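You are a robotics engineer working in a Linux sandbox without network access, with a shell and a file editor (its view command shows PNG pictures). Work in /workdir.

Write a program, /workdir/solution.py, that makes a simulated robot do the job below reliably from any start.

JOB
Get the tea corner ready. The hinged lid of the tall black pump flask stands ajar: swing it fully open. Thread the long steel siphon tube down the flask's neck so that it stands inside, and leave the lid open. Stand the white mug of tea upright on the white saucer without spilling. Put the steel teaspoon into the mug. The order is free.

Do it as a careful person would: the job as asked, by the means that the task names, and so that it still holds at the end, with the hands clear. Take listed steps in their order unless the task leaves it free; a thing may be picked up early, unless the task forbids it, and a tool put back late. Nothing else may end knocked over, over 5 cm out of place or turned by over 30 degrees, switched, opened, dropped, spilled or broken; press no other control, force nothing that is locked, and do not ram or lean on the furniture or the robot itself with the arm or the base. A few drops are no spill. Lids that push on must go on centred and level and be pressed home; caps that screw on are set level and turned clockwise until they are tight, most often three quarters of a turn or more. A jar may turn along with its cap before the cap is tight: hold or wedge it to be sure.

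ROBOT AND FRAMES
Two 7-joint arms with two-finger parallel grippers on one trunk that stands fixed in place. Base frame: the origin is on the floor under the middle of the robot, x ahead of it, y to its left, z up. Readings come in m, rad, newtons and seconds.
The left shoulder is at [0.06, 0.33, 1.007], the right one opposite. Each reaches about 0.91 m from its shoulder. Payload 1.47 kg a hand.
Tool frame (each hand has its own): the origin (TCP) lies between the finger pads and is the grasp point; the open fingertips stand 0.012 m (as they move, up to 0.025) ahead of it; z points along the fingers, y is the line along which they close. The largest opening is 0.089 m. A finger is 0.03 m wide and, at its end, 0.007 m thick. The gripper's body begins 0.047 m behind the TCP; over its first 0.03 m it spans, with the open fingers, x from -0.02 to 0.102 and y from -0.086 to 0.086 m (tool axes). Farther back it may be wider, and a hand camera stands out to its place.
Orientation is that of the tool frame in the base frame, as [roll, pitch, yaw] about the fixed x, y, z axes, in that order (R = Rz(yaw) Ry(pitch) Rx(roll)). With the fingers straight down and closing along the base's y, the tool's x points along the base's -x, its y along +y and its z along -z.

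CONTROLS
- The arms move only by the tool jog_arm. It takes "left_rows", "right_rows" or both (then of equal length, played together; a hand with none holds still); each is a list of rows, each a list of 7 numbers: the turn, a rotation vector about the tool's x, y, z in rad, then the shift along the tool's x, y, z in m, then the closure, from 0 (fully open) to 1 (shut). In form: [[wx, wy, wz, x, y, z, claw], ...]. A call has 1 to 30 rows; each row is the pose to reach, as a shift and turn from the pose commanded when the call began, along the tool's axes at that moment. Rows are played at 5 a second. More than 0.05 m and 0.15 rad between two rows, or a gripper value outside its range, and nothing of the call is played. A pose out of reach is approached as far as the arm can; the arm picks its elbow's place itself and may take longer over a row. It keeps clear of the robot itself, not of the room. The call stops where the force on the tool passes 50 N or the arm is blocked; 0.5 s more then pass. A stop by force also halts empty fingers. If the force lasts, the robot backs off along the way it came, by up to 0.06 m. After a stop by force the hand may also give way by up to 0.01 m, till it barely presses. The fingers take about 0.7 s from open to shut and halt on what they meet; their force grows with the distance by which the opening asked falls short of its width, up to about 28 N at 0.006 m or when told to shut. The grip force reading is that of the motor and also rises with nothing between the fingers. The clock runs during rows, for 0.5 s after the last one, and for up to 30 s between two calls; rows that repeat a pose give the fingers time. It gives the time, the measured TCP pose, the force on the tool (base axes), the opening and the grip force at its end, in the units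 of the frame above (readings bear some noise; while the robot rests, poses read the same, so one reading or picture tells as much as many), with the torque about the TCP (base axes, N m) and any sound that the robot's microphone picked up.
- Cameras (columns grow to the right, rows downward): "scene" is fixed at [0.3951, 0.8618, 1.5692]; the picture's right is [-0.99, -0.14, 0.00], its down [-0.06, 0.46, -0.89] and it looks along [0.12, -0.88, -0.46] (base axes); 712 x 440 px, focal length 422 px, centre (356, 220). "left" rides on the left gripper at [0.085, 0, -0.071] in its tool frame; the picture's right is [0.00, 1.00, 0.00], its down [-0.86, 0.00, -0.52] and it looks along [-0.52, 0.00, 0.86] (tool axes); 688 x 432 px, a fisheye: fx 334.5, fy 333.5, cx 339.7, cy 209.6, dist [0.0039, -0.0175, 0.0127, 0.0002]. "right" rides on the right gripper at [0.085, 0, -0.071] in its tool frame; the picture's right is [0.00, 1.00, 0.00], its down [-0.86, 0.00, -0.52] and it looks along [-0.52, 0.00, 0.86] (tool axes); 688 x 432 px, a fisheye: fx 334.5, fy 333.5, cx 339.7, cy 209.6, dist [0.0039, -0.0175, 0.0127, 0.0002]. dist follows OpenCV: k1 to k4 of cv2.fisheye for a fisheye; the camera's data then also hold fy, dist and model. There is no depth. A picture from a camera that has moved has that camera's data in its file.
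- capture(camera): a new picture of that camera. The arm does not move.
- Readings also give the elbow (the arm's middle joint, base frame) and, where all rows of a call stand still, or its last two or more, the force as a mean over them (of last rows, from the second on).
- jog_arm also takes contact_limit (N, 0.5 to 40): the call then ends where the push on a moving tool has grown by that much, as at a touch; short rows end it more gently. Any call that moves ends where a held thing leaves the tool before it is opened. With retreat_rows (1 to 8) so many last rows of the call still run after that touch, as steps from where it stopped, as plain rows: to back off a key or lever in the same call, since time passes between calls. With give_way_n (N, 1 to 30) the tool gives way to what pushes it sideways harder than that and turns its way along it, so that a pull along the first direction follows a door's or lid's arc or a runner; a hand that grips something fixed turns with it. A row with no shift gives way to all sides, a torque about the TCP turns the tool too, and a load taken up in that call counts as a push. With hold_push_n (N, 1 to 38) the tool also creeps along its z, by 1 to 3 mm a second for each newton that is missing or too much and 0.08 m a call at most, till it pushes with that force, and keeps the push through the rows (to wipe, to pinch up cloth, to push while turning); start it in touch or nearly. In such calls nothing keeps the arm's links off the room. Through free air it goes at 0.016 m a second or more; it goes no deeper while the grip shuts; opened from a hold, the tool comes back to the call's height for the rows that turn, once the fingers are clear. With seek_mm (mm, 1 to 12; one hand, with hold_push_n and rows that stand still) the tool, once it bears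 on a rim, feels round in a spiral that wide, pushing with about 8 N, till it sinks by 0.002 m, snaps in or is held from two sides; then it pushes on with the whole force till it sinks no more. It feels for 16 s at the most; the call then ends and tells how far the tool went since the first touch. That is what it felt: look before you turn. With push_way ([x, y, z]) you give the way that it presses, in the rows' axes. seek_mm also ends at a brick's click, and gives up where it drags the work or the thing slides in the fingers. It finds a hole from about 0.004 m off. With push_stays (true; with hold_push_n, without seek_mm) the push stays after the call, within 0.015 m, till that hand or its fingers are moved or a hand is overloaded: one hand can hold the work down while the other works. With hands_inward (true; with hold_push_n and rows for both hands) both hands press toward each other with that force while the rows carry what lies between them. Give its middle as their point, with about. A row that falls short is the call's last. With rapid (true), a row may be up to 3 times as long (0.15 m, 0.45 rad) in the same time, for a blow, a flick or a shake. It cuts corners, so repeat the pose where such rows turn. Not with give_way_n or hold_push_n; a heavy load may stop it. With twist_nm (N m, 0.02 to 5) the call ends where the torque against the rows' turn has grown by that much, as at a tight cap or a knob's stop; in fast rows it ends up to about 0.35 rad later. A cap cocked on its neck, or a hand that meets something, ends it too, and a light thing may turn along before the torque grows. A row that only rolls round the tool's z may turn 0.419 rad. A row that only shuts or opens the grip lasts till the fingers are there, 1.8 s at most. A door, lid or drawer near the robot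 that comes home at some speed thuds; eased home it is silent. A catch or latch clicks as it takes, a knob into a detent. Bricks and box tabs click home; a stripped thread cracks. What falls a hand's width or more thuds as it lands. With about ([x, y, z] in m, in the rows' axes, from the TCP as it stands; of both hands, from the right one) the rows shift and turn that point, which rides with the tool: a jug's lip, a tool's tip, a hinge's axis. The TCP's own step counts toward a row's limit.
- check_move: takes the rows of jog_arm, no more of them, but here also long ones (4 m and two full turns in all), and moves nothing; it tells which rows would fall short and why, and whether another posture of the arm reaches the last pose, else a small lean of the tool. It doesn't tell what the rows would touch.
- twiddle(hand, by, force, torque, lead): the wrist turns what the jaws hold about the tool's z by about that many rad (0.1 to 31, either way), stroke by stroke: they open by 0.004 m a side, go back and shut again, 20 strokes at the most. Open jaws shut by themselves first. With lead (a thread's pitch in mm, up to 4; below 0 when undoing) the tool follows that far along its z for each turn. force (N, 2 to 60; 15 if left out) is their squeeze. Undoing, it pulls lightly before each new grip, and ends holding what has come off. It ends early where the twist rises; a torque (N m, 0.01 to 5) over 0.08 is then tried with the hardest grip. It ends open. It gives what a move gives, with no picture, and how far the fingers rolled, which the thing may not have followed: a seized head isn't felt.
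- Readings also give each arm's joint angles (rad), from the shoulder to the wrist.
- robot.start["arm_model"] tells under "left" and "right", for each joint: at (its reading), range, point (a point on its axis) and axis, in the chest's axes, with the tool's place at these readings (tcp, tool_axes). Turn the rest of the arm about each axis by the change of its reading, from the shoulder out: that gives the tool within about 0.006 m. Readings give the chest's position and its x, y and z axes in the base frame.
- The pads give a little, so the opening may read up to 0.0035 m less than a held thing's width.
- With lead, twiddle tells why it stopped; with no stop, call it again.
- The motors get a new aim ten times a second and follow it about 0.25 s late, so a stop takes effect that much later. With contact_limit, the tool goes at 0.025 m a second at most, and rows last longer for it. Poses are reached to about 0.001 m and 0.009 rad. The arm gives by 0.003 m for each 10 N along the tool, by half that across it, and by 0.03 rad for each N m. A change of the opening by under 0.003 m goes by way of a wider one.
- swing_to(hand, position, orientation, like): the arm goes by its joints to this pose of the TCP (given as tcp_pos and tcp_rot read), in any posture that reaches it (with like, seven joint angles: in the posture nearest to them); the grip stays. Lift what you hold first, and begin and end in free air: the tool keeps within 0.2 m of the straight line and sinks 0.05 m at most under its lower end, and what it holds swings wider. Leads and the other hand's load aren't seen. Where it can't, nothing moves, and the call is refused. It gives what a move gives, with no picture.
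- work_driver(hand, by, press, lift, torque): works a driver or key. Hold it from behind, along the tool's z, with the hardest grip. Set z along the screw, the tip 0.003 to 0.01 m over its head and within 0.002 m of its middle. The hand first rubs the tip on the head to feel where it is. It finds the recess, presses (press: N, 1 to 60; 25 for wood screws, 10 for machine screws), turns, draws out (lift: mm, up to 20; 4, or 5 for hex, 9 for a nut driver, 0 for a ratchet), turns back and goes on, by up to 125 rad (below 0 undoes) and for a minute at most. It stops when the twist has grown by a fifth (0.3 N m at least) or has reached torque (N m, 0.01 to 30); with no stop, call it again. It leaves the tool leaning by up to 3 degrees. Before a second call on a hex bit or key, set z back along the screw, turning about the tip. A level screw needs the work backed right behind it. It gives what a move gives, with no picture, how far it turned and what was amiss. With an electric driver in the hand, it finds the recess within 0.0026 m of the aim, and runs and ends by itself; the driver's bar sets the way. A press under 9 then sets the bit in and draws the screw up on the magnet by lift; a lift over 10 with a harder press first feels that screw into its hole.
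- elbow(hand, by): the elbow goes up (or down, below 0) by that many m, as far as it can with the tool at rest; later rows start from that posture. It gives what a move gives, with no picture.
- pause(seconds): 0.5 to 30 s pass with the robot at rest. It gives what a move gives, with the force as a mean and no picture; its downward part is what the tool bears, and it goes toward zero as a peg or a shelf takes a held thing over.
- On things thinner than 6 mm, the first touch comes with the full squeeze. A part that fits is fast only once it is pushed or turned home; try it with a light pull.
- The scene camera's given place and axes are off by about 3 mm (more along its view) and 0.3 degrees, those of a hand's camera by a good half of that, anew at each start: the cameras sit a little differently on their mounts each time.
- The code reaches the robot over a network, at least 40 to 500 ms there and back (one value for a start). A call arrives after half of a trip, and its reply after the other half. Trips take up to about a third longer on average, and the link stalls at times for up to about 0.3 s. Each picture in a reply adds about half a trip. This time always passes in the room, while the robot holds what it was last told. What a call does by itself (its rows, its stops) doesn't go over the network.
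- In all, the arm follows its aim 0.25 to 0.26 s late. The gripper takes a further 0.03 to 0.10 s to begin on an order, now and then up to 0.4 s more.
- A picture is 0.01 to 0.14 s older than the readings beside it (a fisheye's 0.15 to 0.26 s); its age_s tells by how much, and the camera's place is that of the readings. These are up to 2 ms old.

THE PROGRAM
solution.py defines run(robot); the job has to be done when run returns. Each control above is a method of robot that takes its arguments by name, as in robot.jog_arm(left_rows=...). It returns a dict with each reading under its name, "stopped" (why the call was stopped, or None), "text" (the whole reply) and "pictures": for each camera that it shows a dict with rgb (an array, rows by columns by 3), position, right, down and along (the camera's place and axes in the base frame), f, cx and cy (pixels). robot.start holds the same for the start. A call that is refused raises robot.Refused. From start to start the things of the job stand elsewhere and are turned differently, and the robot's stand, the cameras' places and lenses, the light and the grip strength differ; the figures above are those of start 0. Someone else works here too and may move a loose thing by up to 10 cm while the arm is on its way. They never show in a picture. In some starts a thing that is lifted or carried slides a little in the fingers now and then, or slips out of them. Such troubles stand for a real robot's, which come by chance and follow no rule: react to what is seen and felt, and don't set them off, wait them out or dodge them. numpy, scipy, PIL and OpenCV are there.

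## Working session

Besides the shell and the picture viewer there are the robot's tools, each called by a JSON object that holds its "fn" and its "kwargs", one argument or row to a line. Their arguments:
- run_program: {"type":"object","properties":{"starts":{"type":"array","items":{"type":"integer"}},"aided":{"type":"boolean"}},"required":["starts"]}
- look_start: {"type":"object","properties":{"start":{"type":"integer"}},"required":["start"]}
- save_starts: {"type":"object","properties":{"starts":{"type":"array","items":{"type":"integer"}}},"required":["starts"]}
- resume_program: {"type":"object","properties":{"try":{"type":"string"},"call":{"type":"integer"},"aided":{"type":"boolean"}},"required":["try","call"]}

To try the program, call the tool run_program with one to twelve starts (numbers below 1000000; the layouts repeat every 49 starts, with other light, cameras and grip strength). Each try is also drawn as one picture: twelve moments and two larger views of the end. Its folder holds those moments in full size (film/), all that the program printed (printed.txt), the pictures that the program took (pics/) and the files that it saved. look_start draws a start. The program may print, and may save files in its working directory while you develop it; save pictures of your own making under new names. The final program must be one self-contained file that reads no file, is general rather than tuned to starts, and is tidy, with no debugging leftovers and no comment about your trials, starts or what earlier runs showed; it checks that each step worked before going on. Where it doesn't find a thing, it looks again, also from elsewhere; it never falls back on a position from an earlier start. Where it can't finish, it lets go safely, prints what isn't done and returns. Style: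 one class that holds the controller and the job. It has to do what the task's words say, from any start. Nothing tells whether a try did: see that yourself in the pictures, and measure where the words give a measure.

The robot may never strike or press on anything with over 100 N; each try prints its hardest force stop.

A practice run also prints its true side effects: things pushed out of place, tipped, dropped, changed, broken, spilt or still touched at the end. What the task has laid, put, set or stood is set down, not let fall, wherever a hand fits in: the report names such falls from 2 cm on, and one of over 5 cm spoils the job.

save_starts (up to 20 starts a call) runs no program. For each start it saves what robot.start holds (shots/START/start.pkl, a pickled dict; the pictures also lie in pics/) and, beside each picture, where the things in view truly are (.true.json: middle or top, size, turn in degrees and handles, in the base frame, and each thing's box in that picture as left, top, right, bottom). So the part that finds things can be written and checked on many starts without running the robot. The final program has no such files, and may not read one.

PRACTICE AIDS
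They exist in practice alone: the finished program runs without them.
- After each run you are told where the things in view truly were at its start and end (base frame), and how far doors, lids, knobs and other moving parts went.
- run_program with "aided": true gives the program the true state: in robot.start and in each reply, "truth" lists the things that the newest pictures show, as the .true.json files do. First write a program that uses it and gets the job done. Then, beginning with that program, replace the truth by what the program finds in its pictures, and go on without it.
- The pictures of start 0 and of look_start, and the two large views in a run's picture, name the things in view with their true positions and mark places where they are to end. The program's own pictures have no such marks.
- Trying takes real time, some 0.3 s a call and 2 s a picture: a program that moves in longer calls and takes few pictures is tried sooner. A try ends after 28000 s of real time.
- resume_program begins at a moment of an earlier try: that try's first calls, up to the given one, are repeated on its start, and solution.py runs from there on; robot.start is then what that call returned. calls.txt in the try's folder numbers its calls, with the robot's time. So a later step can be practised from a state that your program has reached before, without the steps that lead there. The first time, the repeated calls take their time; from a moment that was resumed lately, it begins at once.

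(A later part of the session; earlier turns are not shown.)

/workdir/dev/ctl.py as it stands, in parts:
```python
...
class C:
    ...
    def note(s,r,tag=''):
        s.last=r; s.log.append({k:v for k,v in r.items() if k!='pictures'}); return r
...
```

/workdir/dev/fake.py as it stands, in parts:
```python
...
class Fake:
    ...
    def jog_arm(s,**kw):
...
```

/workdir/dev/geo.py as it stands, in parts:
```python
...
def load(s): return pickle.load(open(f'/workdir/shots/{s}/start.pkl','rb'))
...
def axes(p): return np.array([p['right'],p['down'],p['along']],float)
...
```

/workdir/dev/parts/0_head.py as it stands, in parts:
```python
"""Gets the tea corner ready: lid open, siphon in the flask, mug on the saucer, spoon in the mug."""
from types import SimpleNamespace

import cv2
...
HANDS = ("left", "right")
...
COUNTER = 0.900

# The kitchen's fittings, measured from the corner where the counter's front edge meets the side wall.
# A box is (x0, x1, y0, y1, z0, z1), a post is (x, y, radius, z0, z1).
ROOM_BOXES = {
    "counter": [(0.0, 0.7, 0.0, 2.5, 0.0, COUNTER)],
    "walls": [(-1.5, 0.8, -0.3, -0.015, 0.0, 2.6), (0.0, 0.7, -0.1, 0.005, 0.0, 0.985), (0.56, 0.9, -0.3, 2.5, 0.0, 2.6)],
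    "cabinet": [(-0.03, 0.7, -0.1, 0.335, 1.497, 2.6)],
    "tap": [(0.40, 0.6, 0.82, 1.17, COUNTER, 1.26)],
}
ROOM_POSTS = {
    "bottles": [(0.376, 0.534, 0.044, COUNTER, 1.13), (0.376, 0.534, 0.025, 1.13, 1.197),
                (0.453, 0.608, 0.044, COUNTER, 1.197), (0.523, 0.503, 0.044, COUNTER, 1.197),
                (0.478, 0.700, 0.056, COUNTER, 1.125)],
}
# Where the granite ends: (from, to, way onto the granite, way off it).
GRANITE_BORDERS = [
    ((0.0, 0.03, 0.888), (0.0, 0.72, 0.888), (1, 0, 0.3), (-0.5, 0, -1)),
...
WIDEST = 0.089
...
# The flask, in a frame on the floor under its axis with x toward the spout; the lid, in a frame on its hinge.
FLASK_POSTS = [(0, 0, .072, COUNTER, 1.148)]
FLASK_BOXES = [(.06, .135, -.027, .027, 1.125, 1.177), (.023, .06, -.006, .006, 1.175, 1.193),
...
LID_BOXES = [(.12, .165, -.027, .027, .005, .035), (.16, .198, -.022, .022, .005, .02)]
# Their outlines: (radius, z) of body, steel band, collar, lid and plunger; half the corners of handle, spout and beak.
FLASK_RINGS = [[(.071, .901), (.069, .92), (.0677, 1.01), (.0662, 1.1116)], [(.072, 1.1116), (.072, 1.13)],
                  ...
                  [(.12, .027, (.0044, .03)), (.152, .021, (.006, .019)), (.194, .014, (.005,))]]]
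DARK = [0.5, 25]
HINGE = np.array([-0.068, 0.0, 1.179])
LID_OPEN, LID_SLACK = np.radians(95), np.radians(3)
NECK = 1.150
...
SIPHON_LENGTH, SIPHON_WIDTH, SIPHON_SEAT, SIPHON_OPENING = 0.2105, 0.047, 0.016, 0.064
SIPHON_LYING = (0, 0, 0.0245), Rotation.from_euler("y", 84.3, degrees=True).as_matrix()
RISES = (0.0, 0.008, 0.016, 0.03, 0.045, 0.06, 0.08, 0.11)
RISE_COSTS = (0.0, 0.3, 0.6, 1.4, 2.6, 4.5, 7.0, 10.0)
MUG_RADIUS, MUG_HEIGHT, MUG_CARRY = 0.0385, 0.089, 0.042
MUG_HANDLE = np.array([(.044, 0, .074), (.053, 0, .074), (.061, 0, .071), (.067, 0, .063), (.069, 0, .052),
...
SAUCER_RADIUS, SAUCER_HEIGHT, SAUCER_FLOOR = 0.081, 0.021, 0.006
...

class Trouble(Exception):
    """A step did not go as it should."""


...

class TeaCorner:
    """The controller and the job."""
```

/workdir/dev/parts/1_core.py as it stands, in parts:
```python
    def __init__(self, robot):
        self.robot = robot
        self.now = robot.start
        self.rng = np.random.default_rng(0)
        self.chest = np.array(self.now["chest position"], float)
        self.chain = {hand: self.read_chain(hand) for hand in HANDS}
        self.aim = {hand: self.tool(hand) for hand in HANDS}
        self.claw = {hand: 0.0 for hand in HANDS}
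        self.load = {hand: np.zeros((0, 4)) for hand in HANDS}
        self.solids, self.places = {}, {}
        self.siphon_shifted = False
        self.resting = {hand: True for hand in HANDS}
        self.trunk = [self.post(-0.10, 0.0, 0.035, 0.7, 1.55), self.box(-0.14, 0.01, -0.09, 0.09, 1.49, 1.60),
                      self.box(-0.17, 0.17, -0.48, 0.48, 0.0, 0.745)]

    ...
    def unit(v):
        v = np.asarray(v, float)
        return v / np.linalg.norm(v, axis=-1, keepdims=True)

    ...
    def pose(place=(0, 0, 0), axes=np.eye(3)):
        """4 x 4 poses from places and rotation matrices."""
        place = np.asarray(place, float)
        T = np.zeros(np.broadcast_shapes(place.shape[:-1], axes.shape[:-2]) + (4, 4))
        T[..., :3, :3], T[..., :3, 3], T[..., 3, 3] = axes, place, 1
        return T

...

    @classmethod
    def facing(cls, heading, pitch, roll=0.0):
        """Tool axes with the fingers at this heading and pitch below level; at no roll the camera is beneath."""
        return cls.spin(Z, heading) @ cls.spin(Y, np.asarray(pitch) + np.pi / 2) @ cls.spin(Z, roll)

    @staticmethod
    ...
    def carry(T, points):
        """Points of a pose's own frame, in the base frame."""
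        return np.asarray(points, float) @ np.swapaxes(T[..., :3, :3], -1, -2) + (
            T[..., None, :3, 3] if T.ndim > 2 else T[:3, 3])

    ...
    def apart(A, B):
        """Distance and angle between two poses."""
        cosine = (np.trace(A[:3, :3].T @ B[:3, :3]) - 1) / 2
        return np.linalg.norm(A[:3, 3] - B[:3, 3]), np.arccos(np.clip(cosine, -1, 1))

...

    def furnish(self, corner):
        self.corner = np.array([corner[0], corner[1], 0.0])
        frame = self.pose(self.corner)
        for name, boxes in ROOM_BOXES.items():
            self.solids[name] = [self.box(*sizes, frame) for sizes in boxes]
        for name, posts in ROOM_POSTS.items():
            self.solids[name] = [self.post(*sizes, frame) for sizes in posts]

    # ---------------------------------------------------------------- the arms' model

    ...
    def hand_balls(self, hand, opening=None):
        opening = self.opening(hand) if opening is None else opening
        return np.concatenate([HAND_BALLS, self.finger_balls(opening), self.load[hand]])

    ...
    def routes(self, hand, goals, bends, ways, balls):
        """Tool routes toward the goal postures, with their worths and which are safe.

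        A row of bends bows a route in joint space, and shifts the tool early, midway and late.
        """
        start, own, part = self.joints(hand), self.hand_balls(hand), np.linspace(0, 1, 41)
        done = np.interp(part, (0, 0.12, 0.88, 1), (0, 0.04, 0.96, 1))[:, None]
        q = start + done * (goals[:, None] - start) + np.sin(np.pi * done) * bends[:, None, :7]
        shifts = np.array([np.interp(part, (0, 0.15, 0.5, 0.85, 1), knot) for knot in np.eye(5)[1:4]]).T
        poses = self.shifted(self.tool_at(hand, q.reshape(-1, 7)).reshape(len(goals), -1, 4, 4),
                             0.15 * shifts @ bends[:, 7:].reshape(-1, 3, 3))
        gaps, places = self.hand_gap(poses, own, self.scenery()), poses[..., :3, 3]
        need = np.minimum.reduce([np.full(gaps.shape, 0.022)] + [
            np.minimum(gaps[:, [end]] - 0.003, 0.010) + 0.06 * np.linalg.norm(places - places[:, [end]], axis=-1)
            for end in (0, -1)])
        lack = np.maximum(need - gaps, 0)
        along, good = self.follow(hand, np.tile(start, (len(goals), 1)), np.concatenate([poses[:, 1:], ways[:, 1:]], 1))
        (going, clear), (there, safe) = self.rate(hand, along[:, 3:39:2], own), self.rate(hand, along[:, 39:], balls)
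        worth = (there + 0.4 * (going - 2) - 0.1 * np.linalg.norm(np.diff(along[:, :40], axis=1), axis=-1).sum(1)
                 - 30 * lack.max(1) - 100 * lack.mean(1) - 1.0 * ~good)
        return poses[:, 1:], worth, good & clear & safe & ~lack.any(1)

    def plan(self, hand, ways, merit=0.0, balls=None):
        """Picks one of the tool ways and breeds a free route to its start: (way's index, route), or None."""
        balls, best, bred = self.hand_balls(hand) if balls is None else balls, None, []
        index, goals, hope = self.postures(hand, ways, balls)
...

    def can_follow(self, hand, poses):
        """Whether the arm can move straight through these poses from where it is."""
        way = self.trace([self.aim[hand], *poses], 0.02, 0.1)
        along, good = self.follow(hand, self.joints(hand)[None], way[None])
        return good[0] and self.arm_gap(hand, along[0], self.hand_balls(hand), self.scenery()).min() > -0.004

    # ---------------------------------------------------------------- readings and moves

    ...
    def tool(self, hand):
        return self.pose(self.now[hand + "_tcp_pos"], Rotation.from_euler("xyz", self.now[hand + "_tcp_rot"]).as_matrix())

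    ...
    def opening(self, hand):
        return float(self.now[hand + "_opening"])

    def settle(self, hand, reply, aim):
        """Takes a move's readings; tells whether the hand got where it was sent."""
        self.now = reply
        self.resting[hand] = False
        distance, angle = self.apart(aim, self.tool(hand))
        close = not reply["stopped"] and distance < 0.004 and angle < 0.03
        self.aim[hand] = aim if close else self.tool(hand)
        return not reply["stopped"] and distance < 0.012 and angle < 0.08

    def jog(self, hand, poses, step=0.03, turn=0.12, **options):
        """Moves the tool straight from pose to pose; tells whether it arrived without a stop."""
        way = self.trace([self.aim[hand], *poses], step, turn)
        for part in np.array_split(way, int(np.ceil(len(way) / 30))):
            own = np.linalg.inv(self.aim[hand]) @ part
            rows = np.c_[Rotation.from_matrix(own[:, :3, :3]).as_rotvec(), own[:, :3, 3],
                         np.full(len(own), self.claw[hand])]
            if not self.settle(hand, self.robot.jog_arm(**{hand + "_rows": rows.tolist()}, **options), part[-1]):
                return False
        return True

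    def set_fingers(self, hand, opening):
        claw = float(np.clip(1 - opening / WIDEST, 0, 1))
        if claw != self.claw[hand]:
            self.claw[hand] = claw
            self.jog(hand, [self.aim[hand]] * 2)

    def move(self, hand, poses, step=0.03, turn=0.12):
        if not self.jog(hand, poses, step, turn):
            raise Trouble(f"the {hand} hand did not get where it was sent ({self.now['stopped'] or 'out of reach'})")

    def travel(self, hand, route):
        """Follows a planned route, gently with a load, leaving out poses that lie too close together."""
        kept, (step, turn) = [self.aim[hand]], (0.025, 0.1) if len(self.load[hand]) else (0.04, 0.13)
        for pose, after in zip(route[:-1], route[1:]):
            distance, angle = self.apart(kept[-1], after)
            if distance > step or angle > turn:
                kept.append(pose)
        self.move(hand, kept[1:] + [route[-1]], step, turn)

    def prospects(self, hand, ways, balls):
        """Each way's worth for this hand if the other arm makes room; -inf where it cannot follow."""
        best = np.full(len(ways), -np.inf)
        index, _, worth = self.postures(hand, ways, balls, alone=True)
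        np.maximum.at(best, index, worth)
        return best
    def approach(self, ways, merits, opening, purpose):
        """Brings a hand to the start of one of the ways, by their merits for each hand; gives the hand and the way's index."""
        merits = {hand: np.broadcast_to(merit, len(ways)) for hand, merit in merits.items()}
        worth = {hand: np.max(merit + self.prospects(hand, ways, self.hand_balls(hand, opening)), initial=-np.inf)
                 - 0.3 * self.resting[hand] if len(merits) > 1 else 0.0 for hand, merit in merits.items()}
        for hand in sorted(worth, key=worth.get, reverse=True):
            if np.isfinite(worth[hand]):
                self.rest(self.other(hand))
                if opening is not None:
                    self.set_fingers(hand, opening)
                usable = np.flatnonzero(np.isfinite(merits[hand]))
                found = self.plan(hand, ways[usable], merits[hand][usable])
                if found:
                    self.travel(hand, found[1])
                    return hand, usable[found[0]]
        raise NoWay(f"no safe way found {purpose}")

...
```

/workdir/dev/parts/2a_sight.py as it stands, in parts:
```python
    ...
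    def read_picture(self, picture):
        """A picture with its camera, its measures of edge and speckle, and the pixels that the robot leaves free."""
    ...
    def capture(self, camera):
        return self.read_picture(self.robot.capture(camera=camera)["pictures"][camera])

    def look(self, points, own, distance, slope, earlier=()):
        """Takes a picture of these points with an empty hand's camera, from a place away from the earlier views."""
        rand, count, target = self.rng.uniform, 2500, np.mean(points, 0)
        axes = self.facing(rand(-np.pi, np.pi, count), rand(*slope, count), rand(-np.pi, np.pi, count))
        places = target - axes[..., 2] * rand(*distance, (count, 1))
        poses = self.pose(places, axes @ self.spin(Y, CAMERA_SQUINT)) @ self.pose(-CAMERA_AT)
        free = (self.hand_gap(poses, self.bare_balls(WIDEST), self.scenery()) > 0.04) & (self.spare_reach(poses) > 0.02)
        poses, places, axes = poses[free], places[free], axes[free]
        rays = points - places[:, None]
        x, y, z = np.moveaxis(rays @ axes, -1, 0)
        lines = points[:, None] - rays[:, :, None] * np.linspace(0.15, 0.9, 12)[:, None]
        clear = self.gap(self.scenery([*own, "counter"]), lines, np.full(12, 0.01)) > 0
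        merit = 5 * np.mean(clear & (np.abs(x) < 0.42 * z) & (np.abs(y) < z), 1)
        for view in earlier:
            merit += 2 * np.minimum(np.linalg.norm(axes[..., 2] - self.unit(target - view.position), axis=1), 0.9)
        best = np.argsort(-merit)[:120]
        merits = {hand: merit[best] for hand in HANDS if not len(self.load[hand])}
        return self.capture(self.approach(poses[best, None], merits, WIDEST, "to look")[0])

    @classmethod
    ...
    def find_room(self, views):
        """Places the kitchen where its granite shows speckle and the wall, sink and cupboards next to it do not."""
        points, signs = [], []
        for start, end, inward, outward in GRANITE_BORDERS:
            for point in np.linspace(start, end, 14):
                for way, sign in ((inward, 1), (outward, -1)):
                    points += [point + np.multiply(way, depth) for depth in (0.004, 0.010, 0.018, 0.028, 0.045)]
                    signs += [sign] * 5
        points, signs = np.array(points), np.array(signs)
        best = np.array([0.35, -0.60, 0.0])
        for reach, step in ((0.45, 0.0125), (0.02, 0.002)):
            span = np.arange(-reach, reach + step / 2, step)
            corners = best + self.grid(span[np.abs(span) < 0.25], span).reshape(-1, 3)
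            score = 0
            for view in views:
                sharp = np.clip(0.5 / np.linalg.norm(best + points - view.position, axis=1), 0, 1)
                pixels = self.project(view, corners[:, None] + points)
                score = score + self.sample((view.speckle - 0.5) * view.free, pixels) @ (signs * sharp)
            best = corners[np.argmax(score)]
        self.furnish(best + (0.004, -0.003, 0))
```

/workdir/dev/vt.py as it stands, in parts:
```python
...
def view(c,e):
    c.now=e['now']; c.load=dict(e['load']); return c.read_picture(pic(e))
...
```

```bash
cd /workdir; mkdir -p dev/old; cp -r dev/parts dev/old/parts_ctx4
python3 - <<'E'
import re
p='/workdir/dev/parts/0_head.py'
s=open(p).read()
a=s.index('# The kitchen'); b=s.index('# Where the granite')
s=s[:a]+'''# The kitchen's fittings, measured from the corner where the counter's front edge meets the side wall.
# A solid is a box (x0, x1, y0, y1, z0, z1) or a post (x, y, radius, z0, z1).
ROOM = {
    "counter": [(0.0, 0.7, 0.0, 2.5, 0.0, COUNTER)],
    "walls": [(-1.5, 0.8, -0.3, -0.015, 0.0, 2.6), (0.0, 0.7, -0.1, 0.005, 0.0, 0.985), (0.56, 0.9, -0.3, 2.5, 0.0, 2.6)],
    "cabinet": [(-0.03, 0.7, -0.1, 0.335, 1.497, 2.6)],
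    "tap": [(0.40, 0.6, 0.82, 1.17, COUNTER, 1.26)],
    "bottles": [(0.376, 0.534, 0.044, COUNTER, 1.13), (0.376, 0.534, 0.025, 1.13, 1.197),
                (0.453, 0.608, 0.044, COUNTER, 1.197), (0.523, 0.503, 0.044, COUNTER, 1.197),
                (0.478, 0.700, 0.056, COUNTER, 1.125)],
    "unseen": [(0.0, 0.6, 0.0, 0.8, COUNTER, 1.0)],
}
# The parts of the counter that are looked over, one after another.
SPOTS = [(0.22, 0.66), (0.15, 0.36), (0.08, 0.56), (0.32, 0.42), (0.12, 0.14), (0.40, 0.20)]
'''+s[b:]
a=s.index('FLASK_POSTS'); b=s.index('# Their outlines')
s=s[:a]+'''FLASK = [(0, 0, .072, COUNTER, 1.148), (.06, .135, -.027, .027, 1.125, 1.177), (.023, .06, -.006, .006, 1.175, 1.193),
         (-.107, -.06, -.011, .011, .99, 1.13), (-.08, -.056, -.02, .02, 1.14, 1.187)]
LID = [(.068, 0, .067, 0, .04), (.068, 0, .024, -.014, .048), (.12, .165, -.027, .027, .005, .035),
       (.16, .198, -.022, .022, .005, .02)]
'''+s[b:]
s=s.replace('DARK = [0.5, 25]\n','')
s=s.replace('LID_OPEN, LID_SLACK = np.radians(95), np.radians(3)','LID_OPEN, LID_SLACK = np.radians(95), np.radians(5)')
s=s.replace('''RISES = (0.0, 0.008, 0.016, 0.03, 0.045, 0.06, 0.08, 0.11)
RISE_COSTS = (0.0, 0.3, 0.6, 1.4, 2.6, 4.5, 7.0, 10.0)
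''','''# How far short of its seat the siphon may be let go where the hand does not fit in, and what that costs.
RISES = {0.008: 0.0, 0.016: 0.3, 0.03: 1.1, 0.045: 2.3, 0.06: 4.2, 0.08: 6.7, 0.11: 9.7}
''')
s=s.replace('MUG_RADIUS, MUG_HEIGHT, MUG_CARRY = 0.0385, 0.089, 0.042','MUG_RADIUS, MUG_HEIGHT, MUG_CARRY, MUG_PULL = 0.0385, 0.089, 0.042, 1.6')
s=s.replace('''

class Trouble(''','''SHAPES = {"siphon": [(0, 0, 0.024, -0.025, 0.027), (0, 0, 0.005, -SIPHON_LENGTH, 0)],
          "mug": [(0, 0, MUG_RADIUS, 0, MUG_HEIGHT), (0.03, 0.079, -0.009, 0.009, 0.015, 0.085)],
          "saucer": [(0, 0, SAUCER_RADIUS, 0, SAUCER_HEIGHT)], "spoon": [(-0.07, 0.07, -0.014, 0.014, 0, 0.014)]}


class Trouble(''',1)
s=s.replace('''class TeaCorner:''','''class Lost(Trouble):
    """A thing is nowhere to be seen."""


class TeaCorner:''')
s=s.replace('"""Gets the tea corner ready: lid open, siphon in the flask, mug on the saucer, spoon in the mug."""\n','"""Gets the tea corner ready: lid open, siphon in the flask, mug on the saucer, spoon in the mug."""\nfrom contextlib import suppress\n')
open(p,'w').write(s)

p='/workdir/dev/parts/1_core.py'
s=open(p).read()
s=s.replace('''        self.load = {hand: np.zeros((0, 4)) for hand in HANDS}
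        self.solids, self.places = {}, {}
        self.siphon_shifted = False
''','''        self.load = {hand: np.zeros((0, 4)) for hand in HANDS}
        self.held, self.trail = None, []
        self.solids, self.places, self.frames = {}, {}, {}
        self.scenes, self.stowed = [], set()
        self.corner, self.lid = np.zeros(3), 0.0
''')
a=s.index('    def furnish'); b=s.index("    # ---------------------------------------------------------------- the arms' model")
s=s[:a]+'''    @classmethod
    def build(cls, shape, frame=np.eye(4)):
        return [(cls.box if len(sizes) == 6 else cls.post)(*sizes, frame) for sizes in shape]

'''+s[b:]
a=s.index('    def can_follow'); b=s.index("    # ---------------------------------------------------------------- readings and moves")
s=s[:a]+s[b:]
s=s.replace('''                 - 30 * lack.max(1) - 100 * lack.mean(1) - 1.0 * ~good)
''','''                 - 30 * lack.max(1) - 100 * lack.mean(1) - 1.0 * ~good)
        if len(self.load[hand]):
            x, y, z = np.moveaxis(self.carry(poses, self.load[hand][:1, :3])[:, :, 0] - self.corner, -1, 0)
            overboard = np.maximum(0.08 - x, 0) + np.maximum(y - 0.7, 0)
            worth -= 30 * overboard.mean(1) + 5 * np.maximum(z - np.maximum(z[:, :1], z[:, -1:]), 0).mean(1)
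''')
s=s.replace('''        self.aim[hand] = aim if close else self.tool(hand)
        return''','''        self.aim[hand] = aim if close else self.tool(hand)
        if len(self.load[hand]) and self.claw[hand] == 1 and self.opening(hand) < 0.001:
            raise Trouble(f"the {self.held} slipped out of the fingers")
        return''')
s=s.replace('''            if not self.settle(hand, self.robot.jog_arm(**{hand + "_rows": rows.tolist()}, **options), part[-1]):
                return False
        return True
''','''            arrived = self.settle(hand, self.robot.jog_arm(**{hand + "_rows": rows.tolist()}, **options), part[-1])
            self.trail += list(part[:1 + np.argmin([sum(self.apart(pose, self.aim[hand])) for pose in part])])
            if not arrived:
                return False
        return True
''')
s=s.replace('''        self.move(hand, kept[1:] + [route[-1]], step, turn)
''','''        self.move(hand, kept[1:] + [route[-1]], step, turn)

    def ease(self, hand, poses, limit, step=0.005):
        """Moves the tool slowly and stops at a touch; tells how far short of the last pose it ends."""
        self.jog(hand, poses, step, 0.05, contact_limit=limit)
        return self.apart(self.aim[hand], poses[-1])[0]
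''')
s=s.replace('''                if opening is not None:
                    self.set_fingers(hand, opening)
                usable = np.flatnonzero(np.isfinite(merits[hand]))
                found = self.plan(hand, ways[usable], merits[hand][usable])
                if found:
                    self.travel(hand, found[1])
''','''                if opening < self.opening(hand):
                    self.set_fingers(hand, opening)
                usable = np.flatnonzero(np.isfinite(merits[hand]))
                found = self.plan(hand, ways[usable], merits[hand][usable], self.hand_balls(hand, opening))
                if found:
                    self.travel(hand, found[1])
                    self.set_fingers(hand, opening)
''')
open(p,'w').write(s)

p='/workdir/dev/parts/2a_sight.py'
s=open(p).read()
s=s.replace('''    def look(self, points, own, distance, slope, earlier=()):
        """Takes a picture of these points with an empty hand's camera, from a place away from the earlier views."""''','''    def look(self, points, own, distance, slope, avoid=()):
        """Takes a picture of these points with a hand's camera, if possible not from toward the places to avoid."""''')
s=s.replace('''        for view in earlier:
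            merit += 2 * np.minimum(np.linalg.norm(axes[..., 2] - self.unit(target - view.position), axis=1), 0.9)
        best = np.argsort(-merit)[:120]
        merits = {hand: merit[best] for hand in HANDS if not len(self.load[hand])}
        return self.capture(self.approach(poses[best, None], merits, WIDEST, "to look")[0])
''','''        for place in avoid:
            merit += 2 * np.minimum(np.linalg.norm(axes[..., 2] - self.unit(target - place), axis=1), 0.9)
        best = np.argsort(-merit)[:120]
        return self.capture(self.approach(poses[best, None], dict.fromkeys(HANDS, merit[best]), WIDEST, "to look")[0])
''')
s=s.replace('''        self.furnish(best + (0.004, -0.003, 0))
''','''        self.corner = best + (0.004, -0.003, 0)
        self.solids = {name: self.build(shape, self.pose(self.corner)) for name, shape in ROOM.items()}
''')
s=s.replace('''        return self.read_picture(self.robot.capture(camera=camera)["pictures"][camera])
''','''        return self.read_picture(self.robot.capture(camera=camera)["pictures"][camera])
''')
open(p,'w').write(s)
E
grep -n "trail" dev/parts/*.py
```

```text
dev/parts/1_core.py:10:        self.held, self.trail = None, []
dev/parts/1_core.py:374:            self.trail += list(part[:1 + np.argmin([sum(self.apart(pose, self.aim[hand])) for pose in part])])
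```

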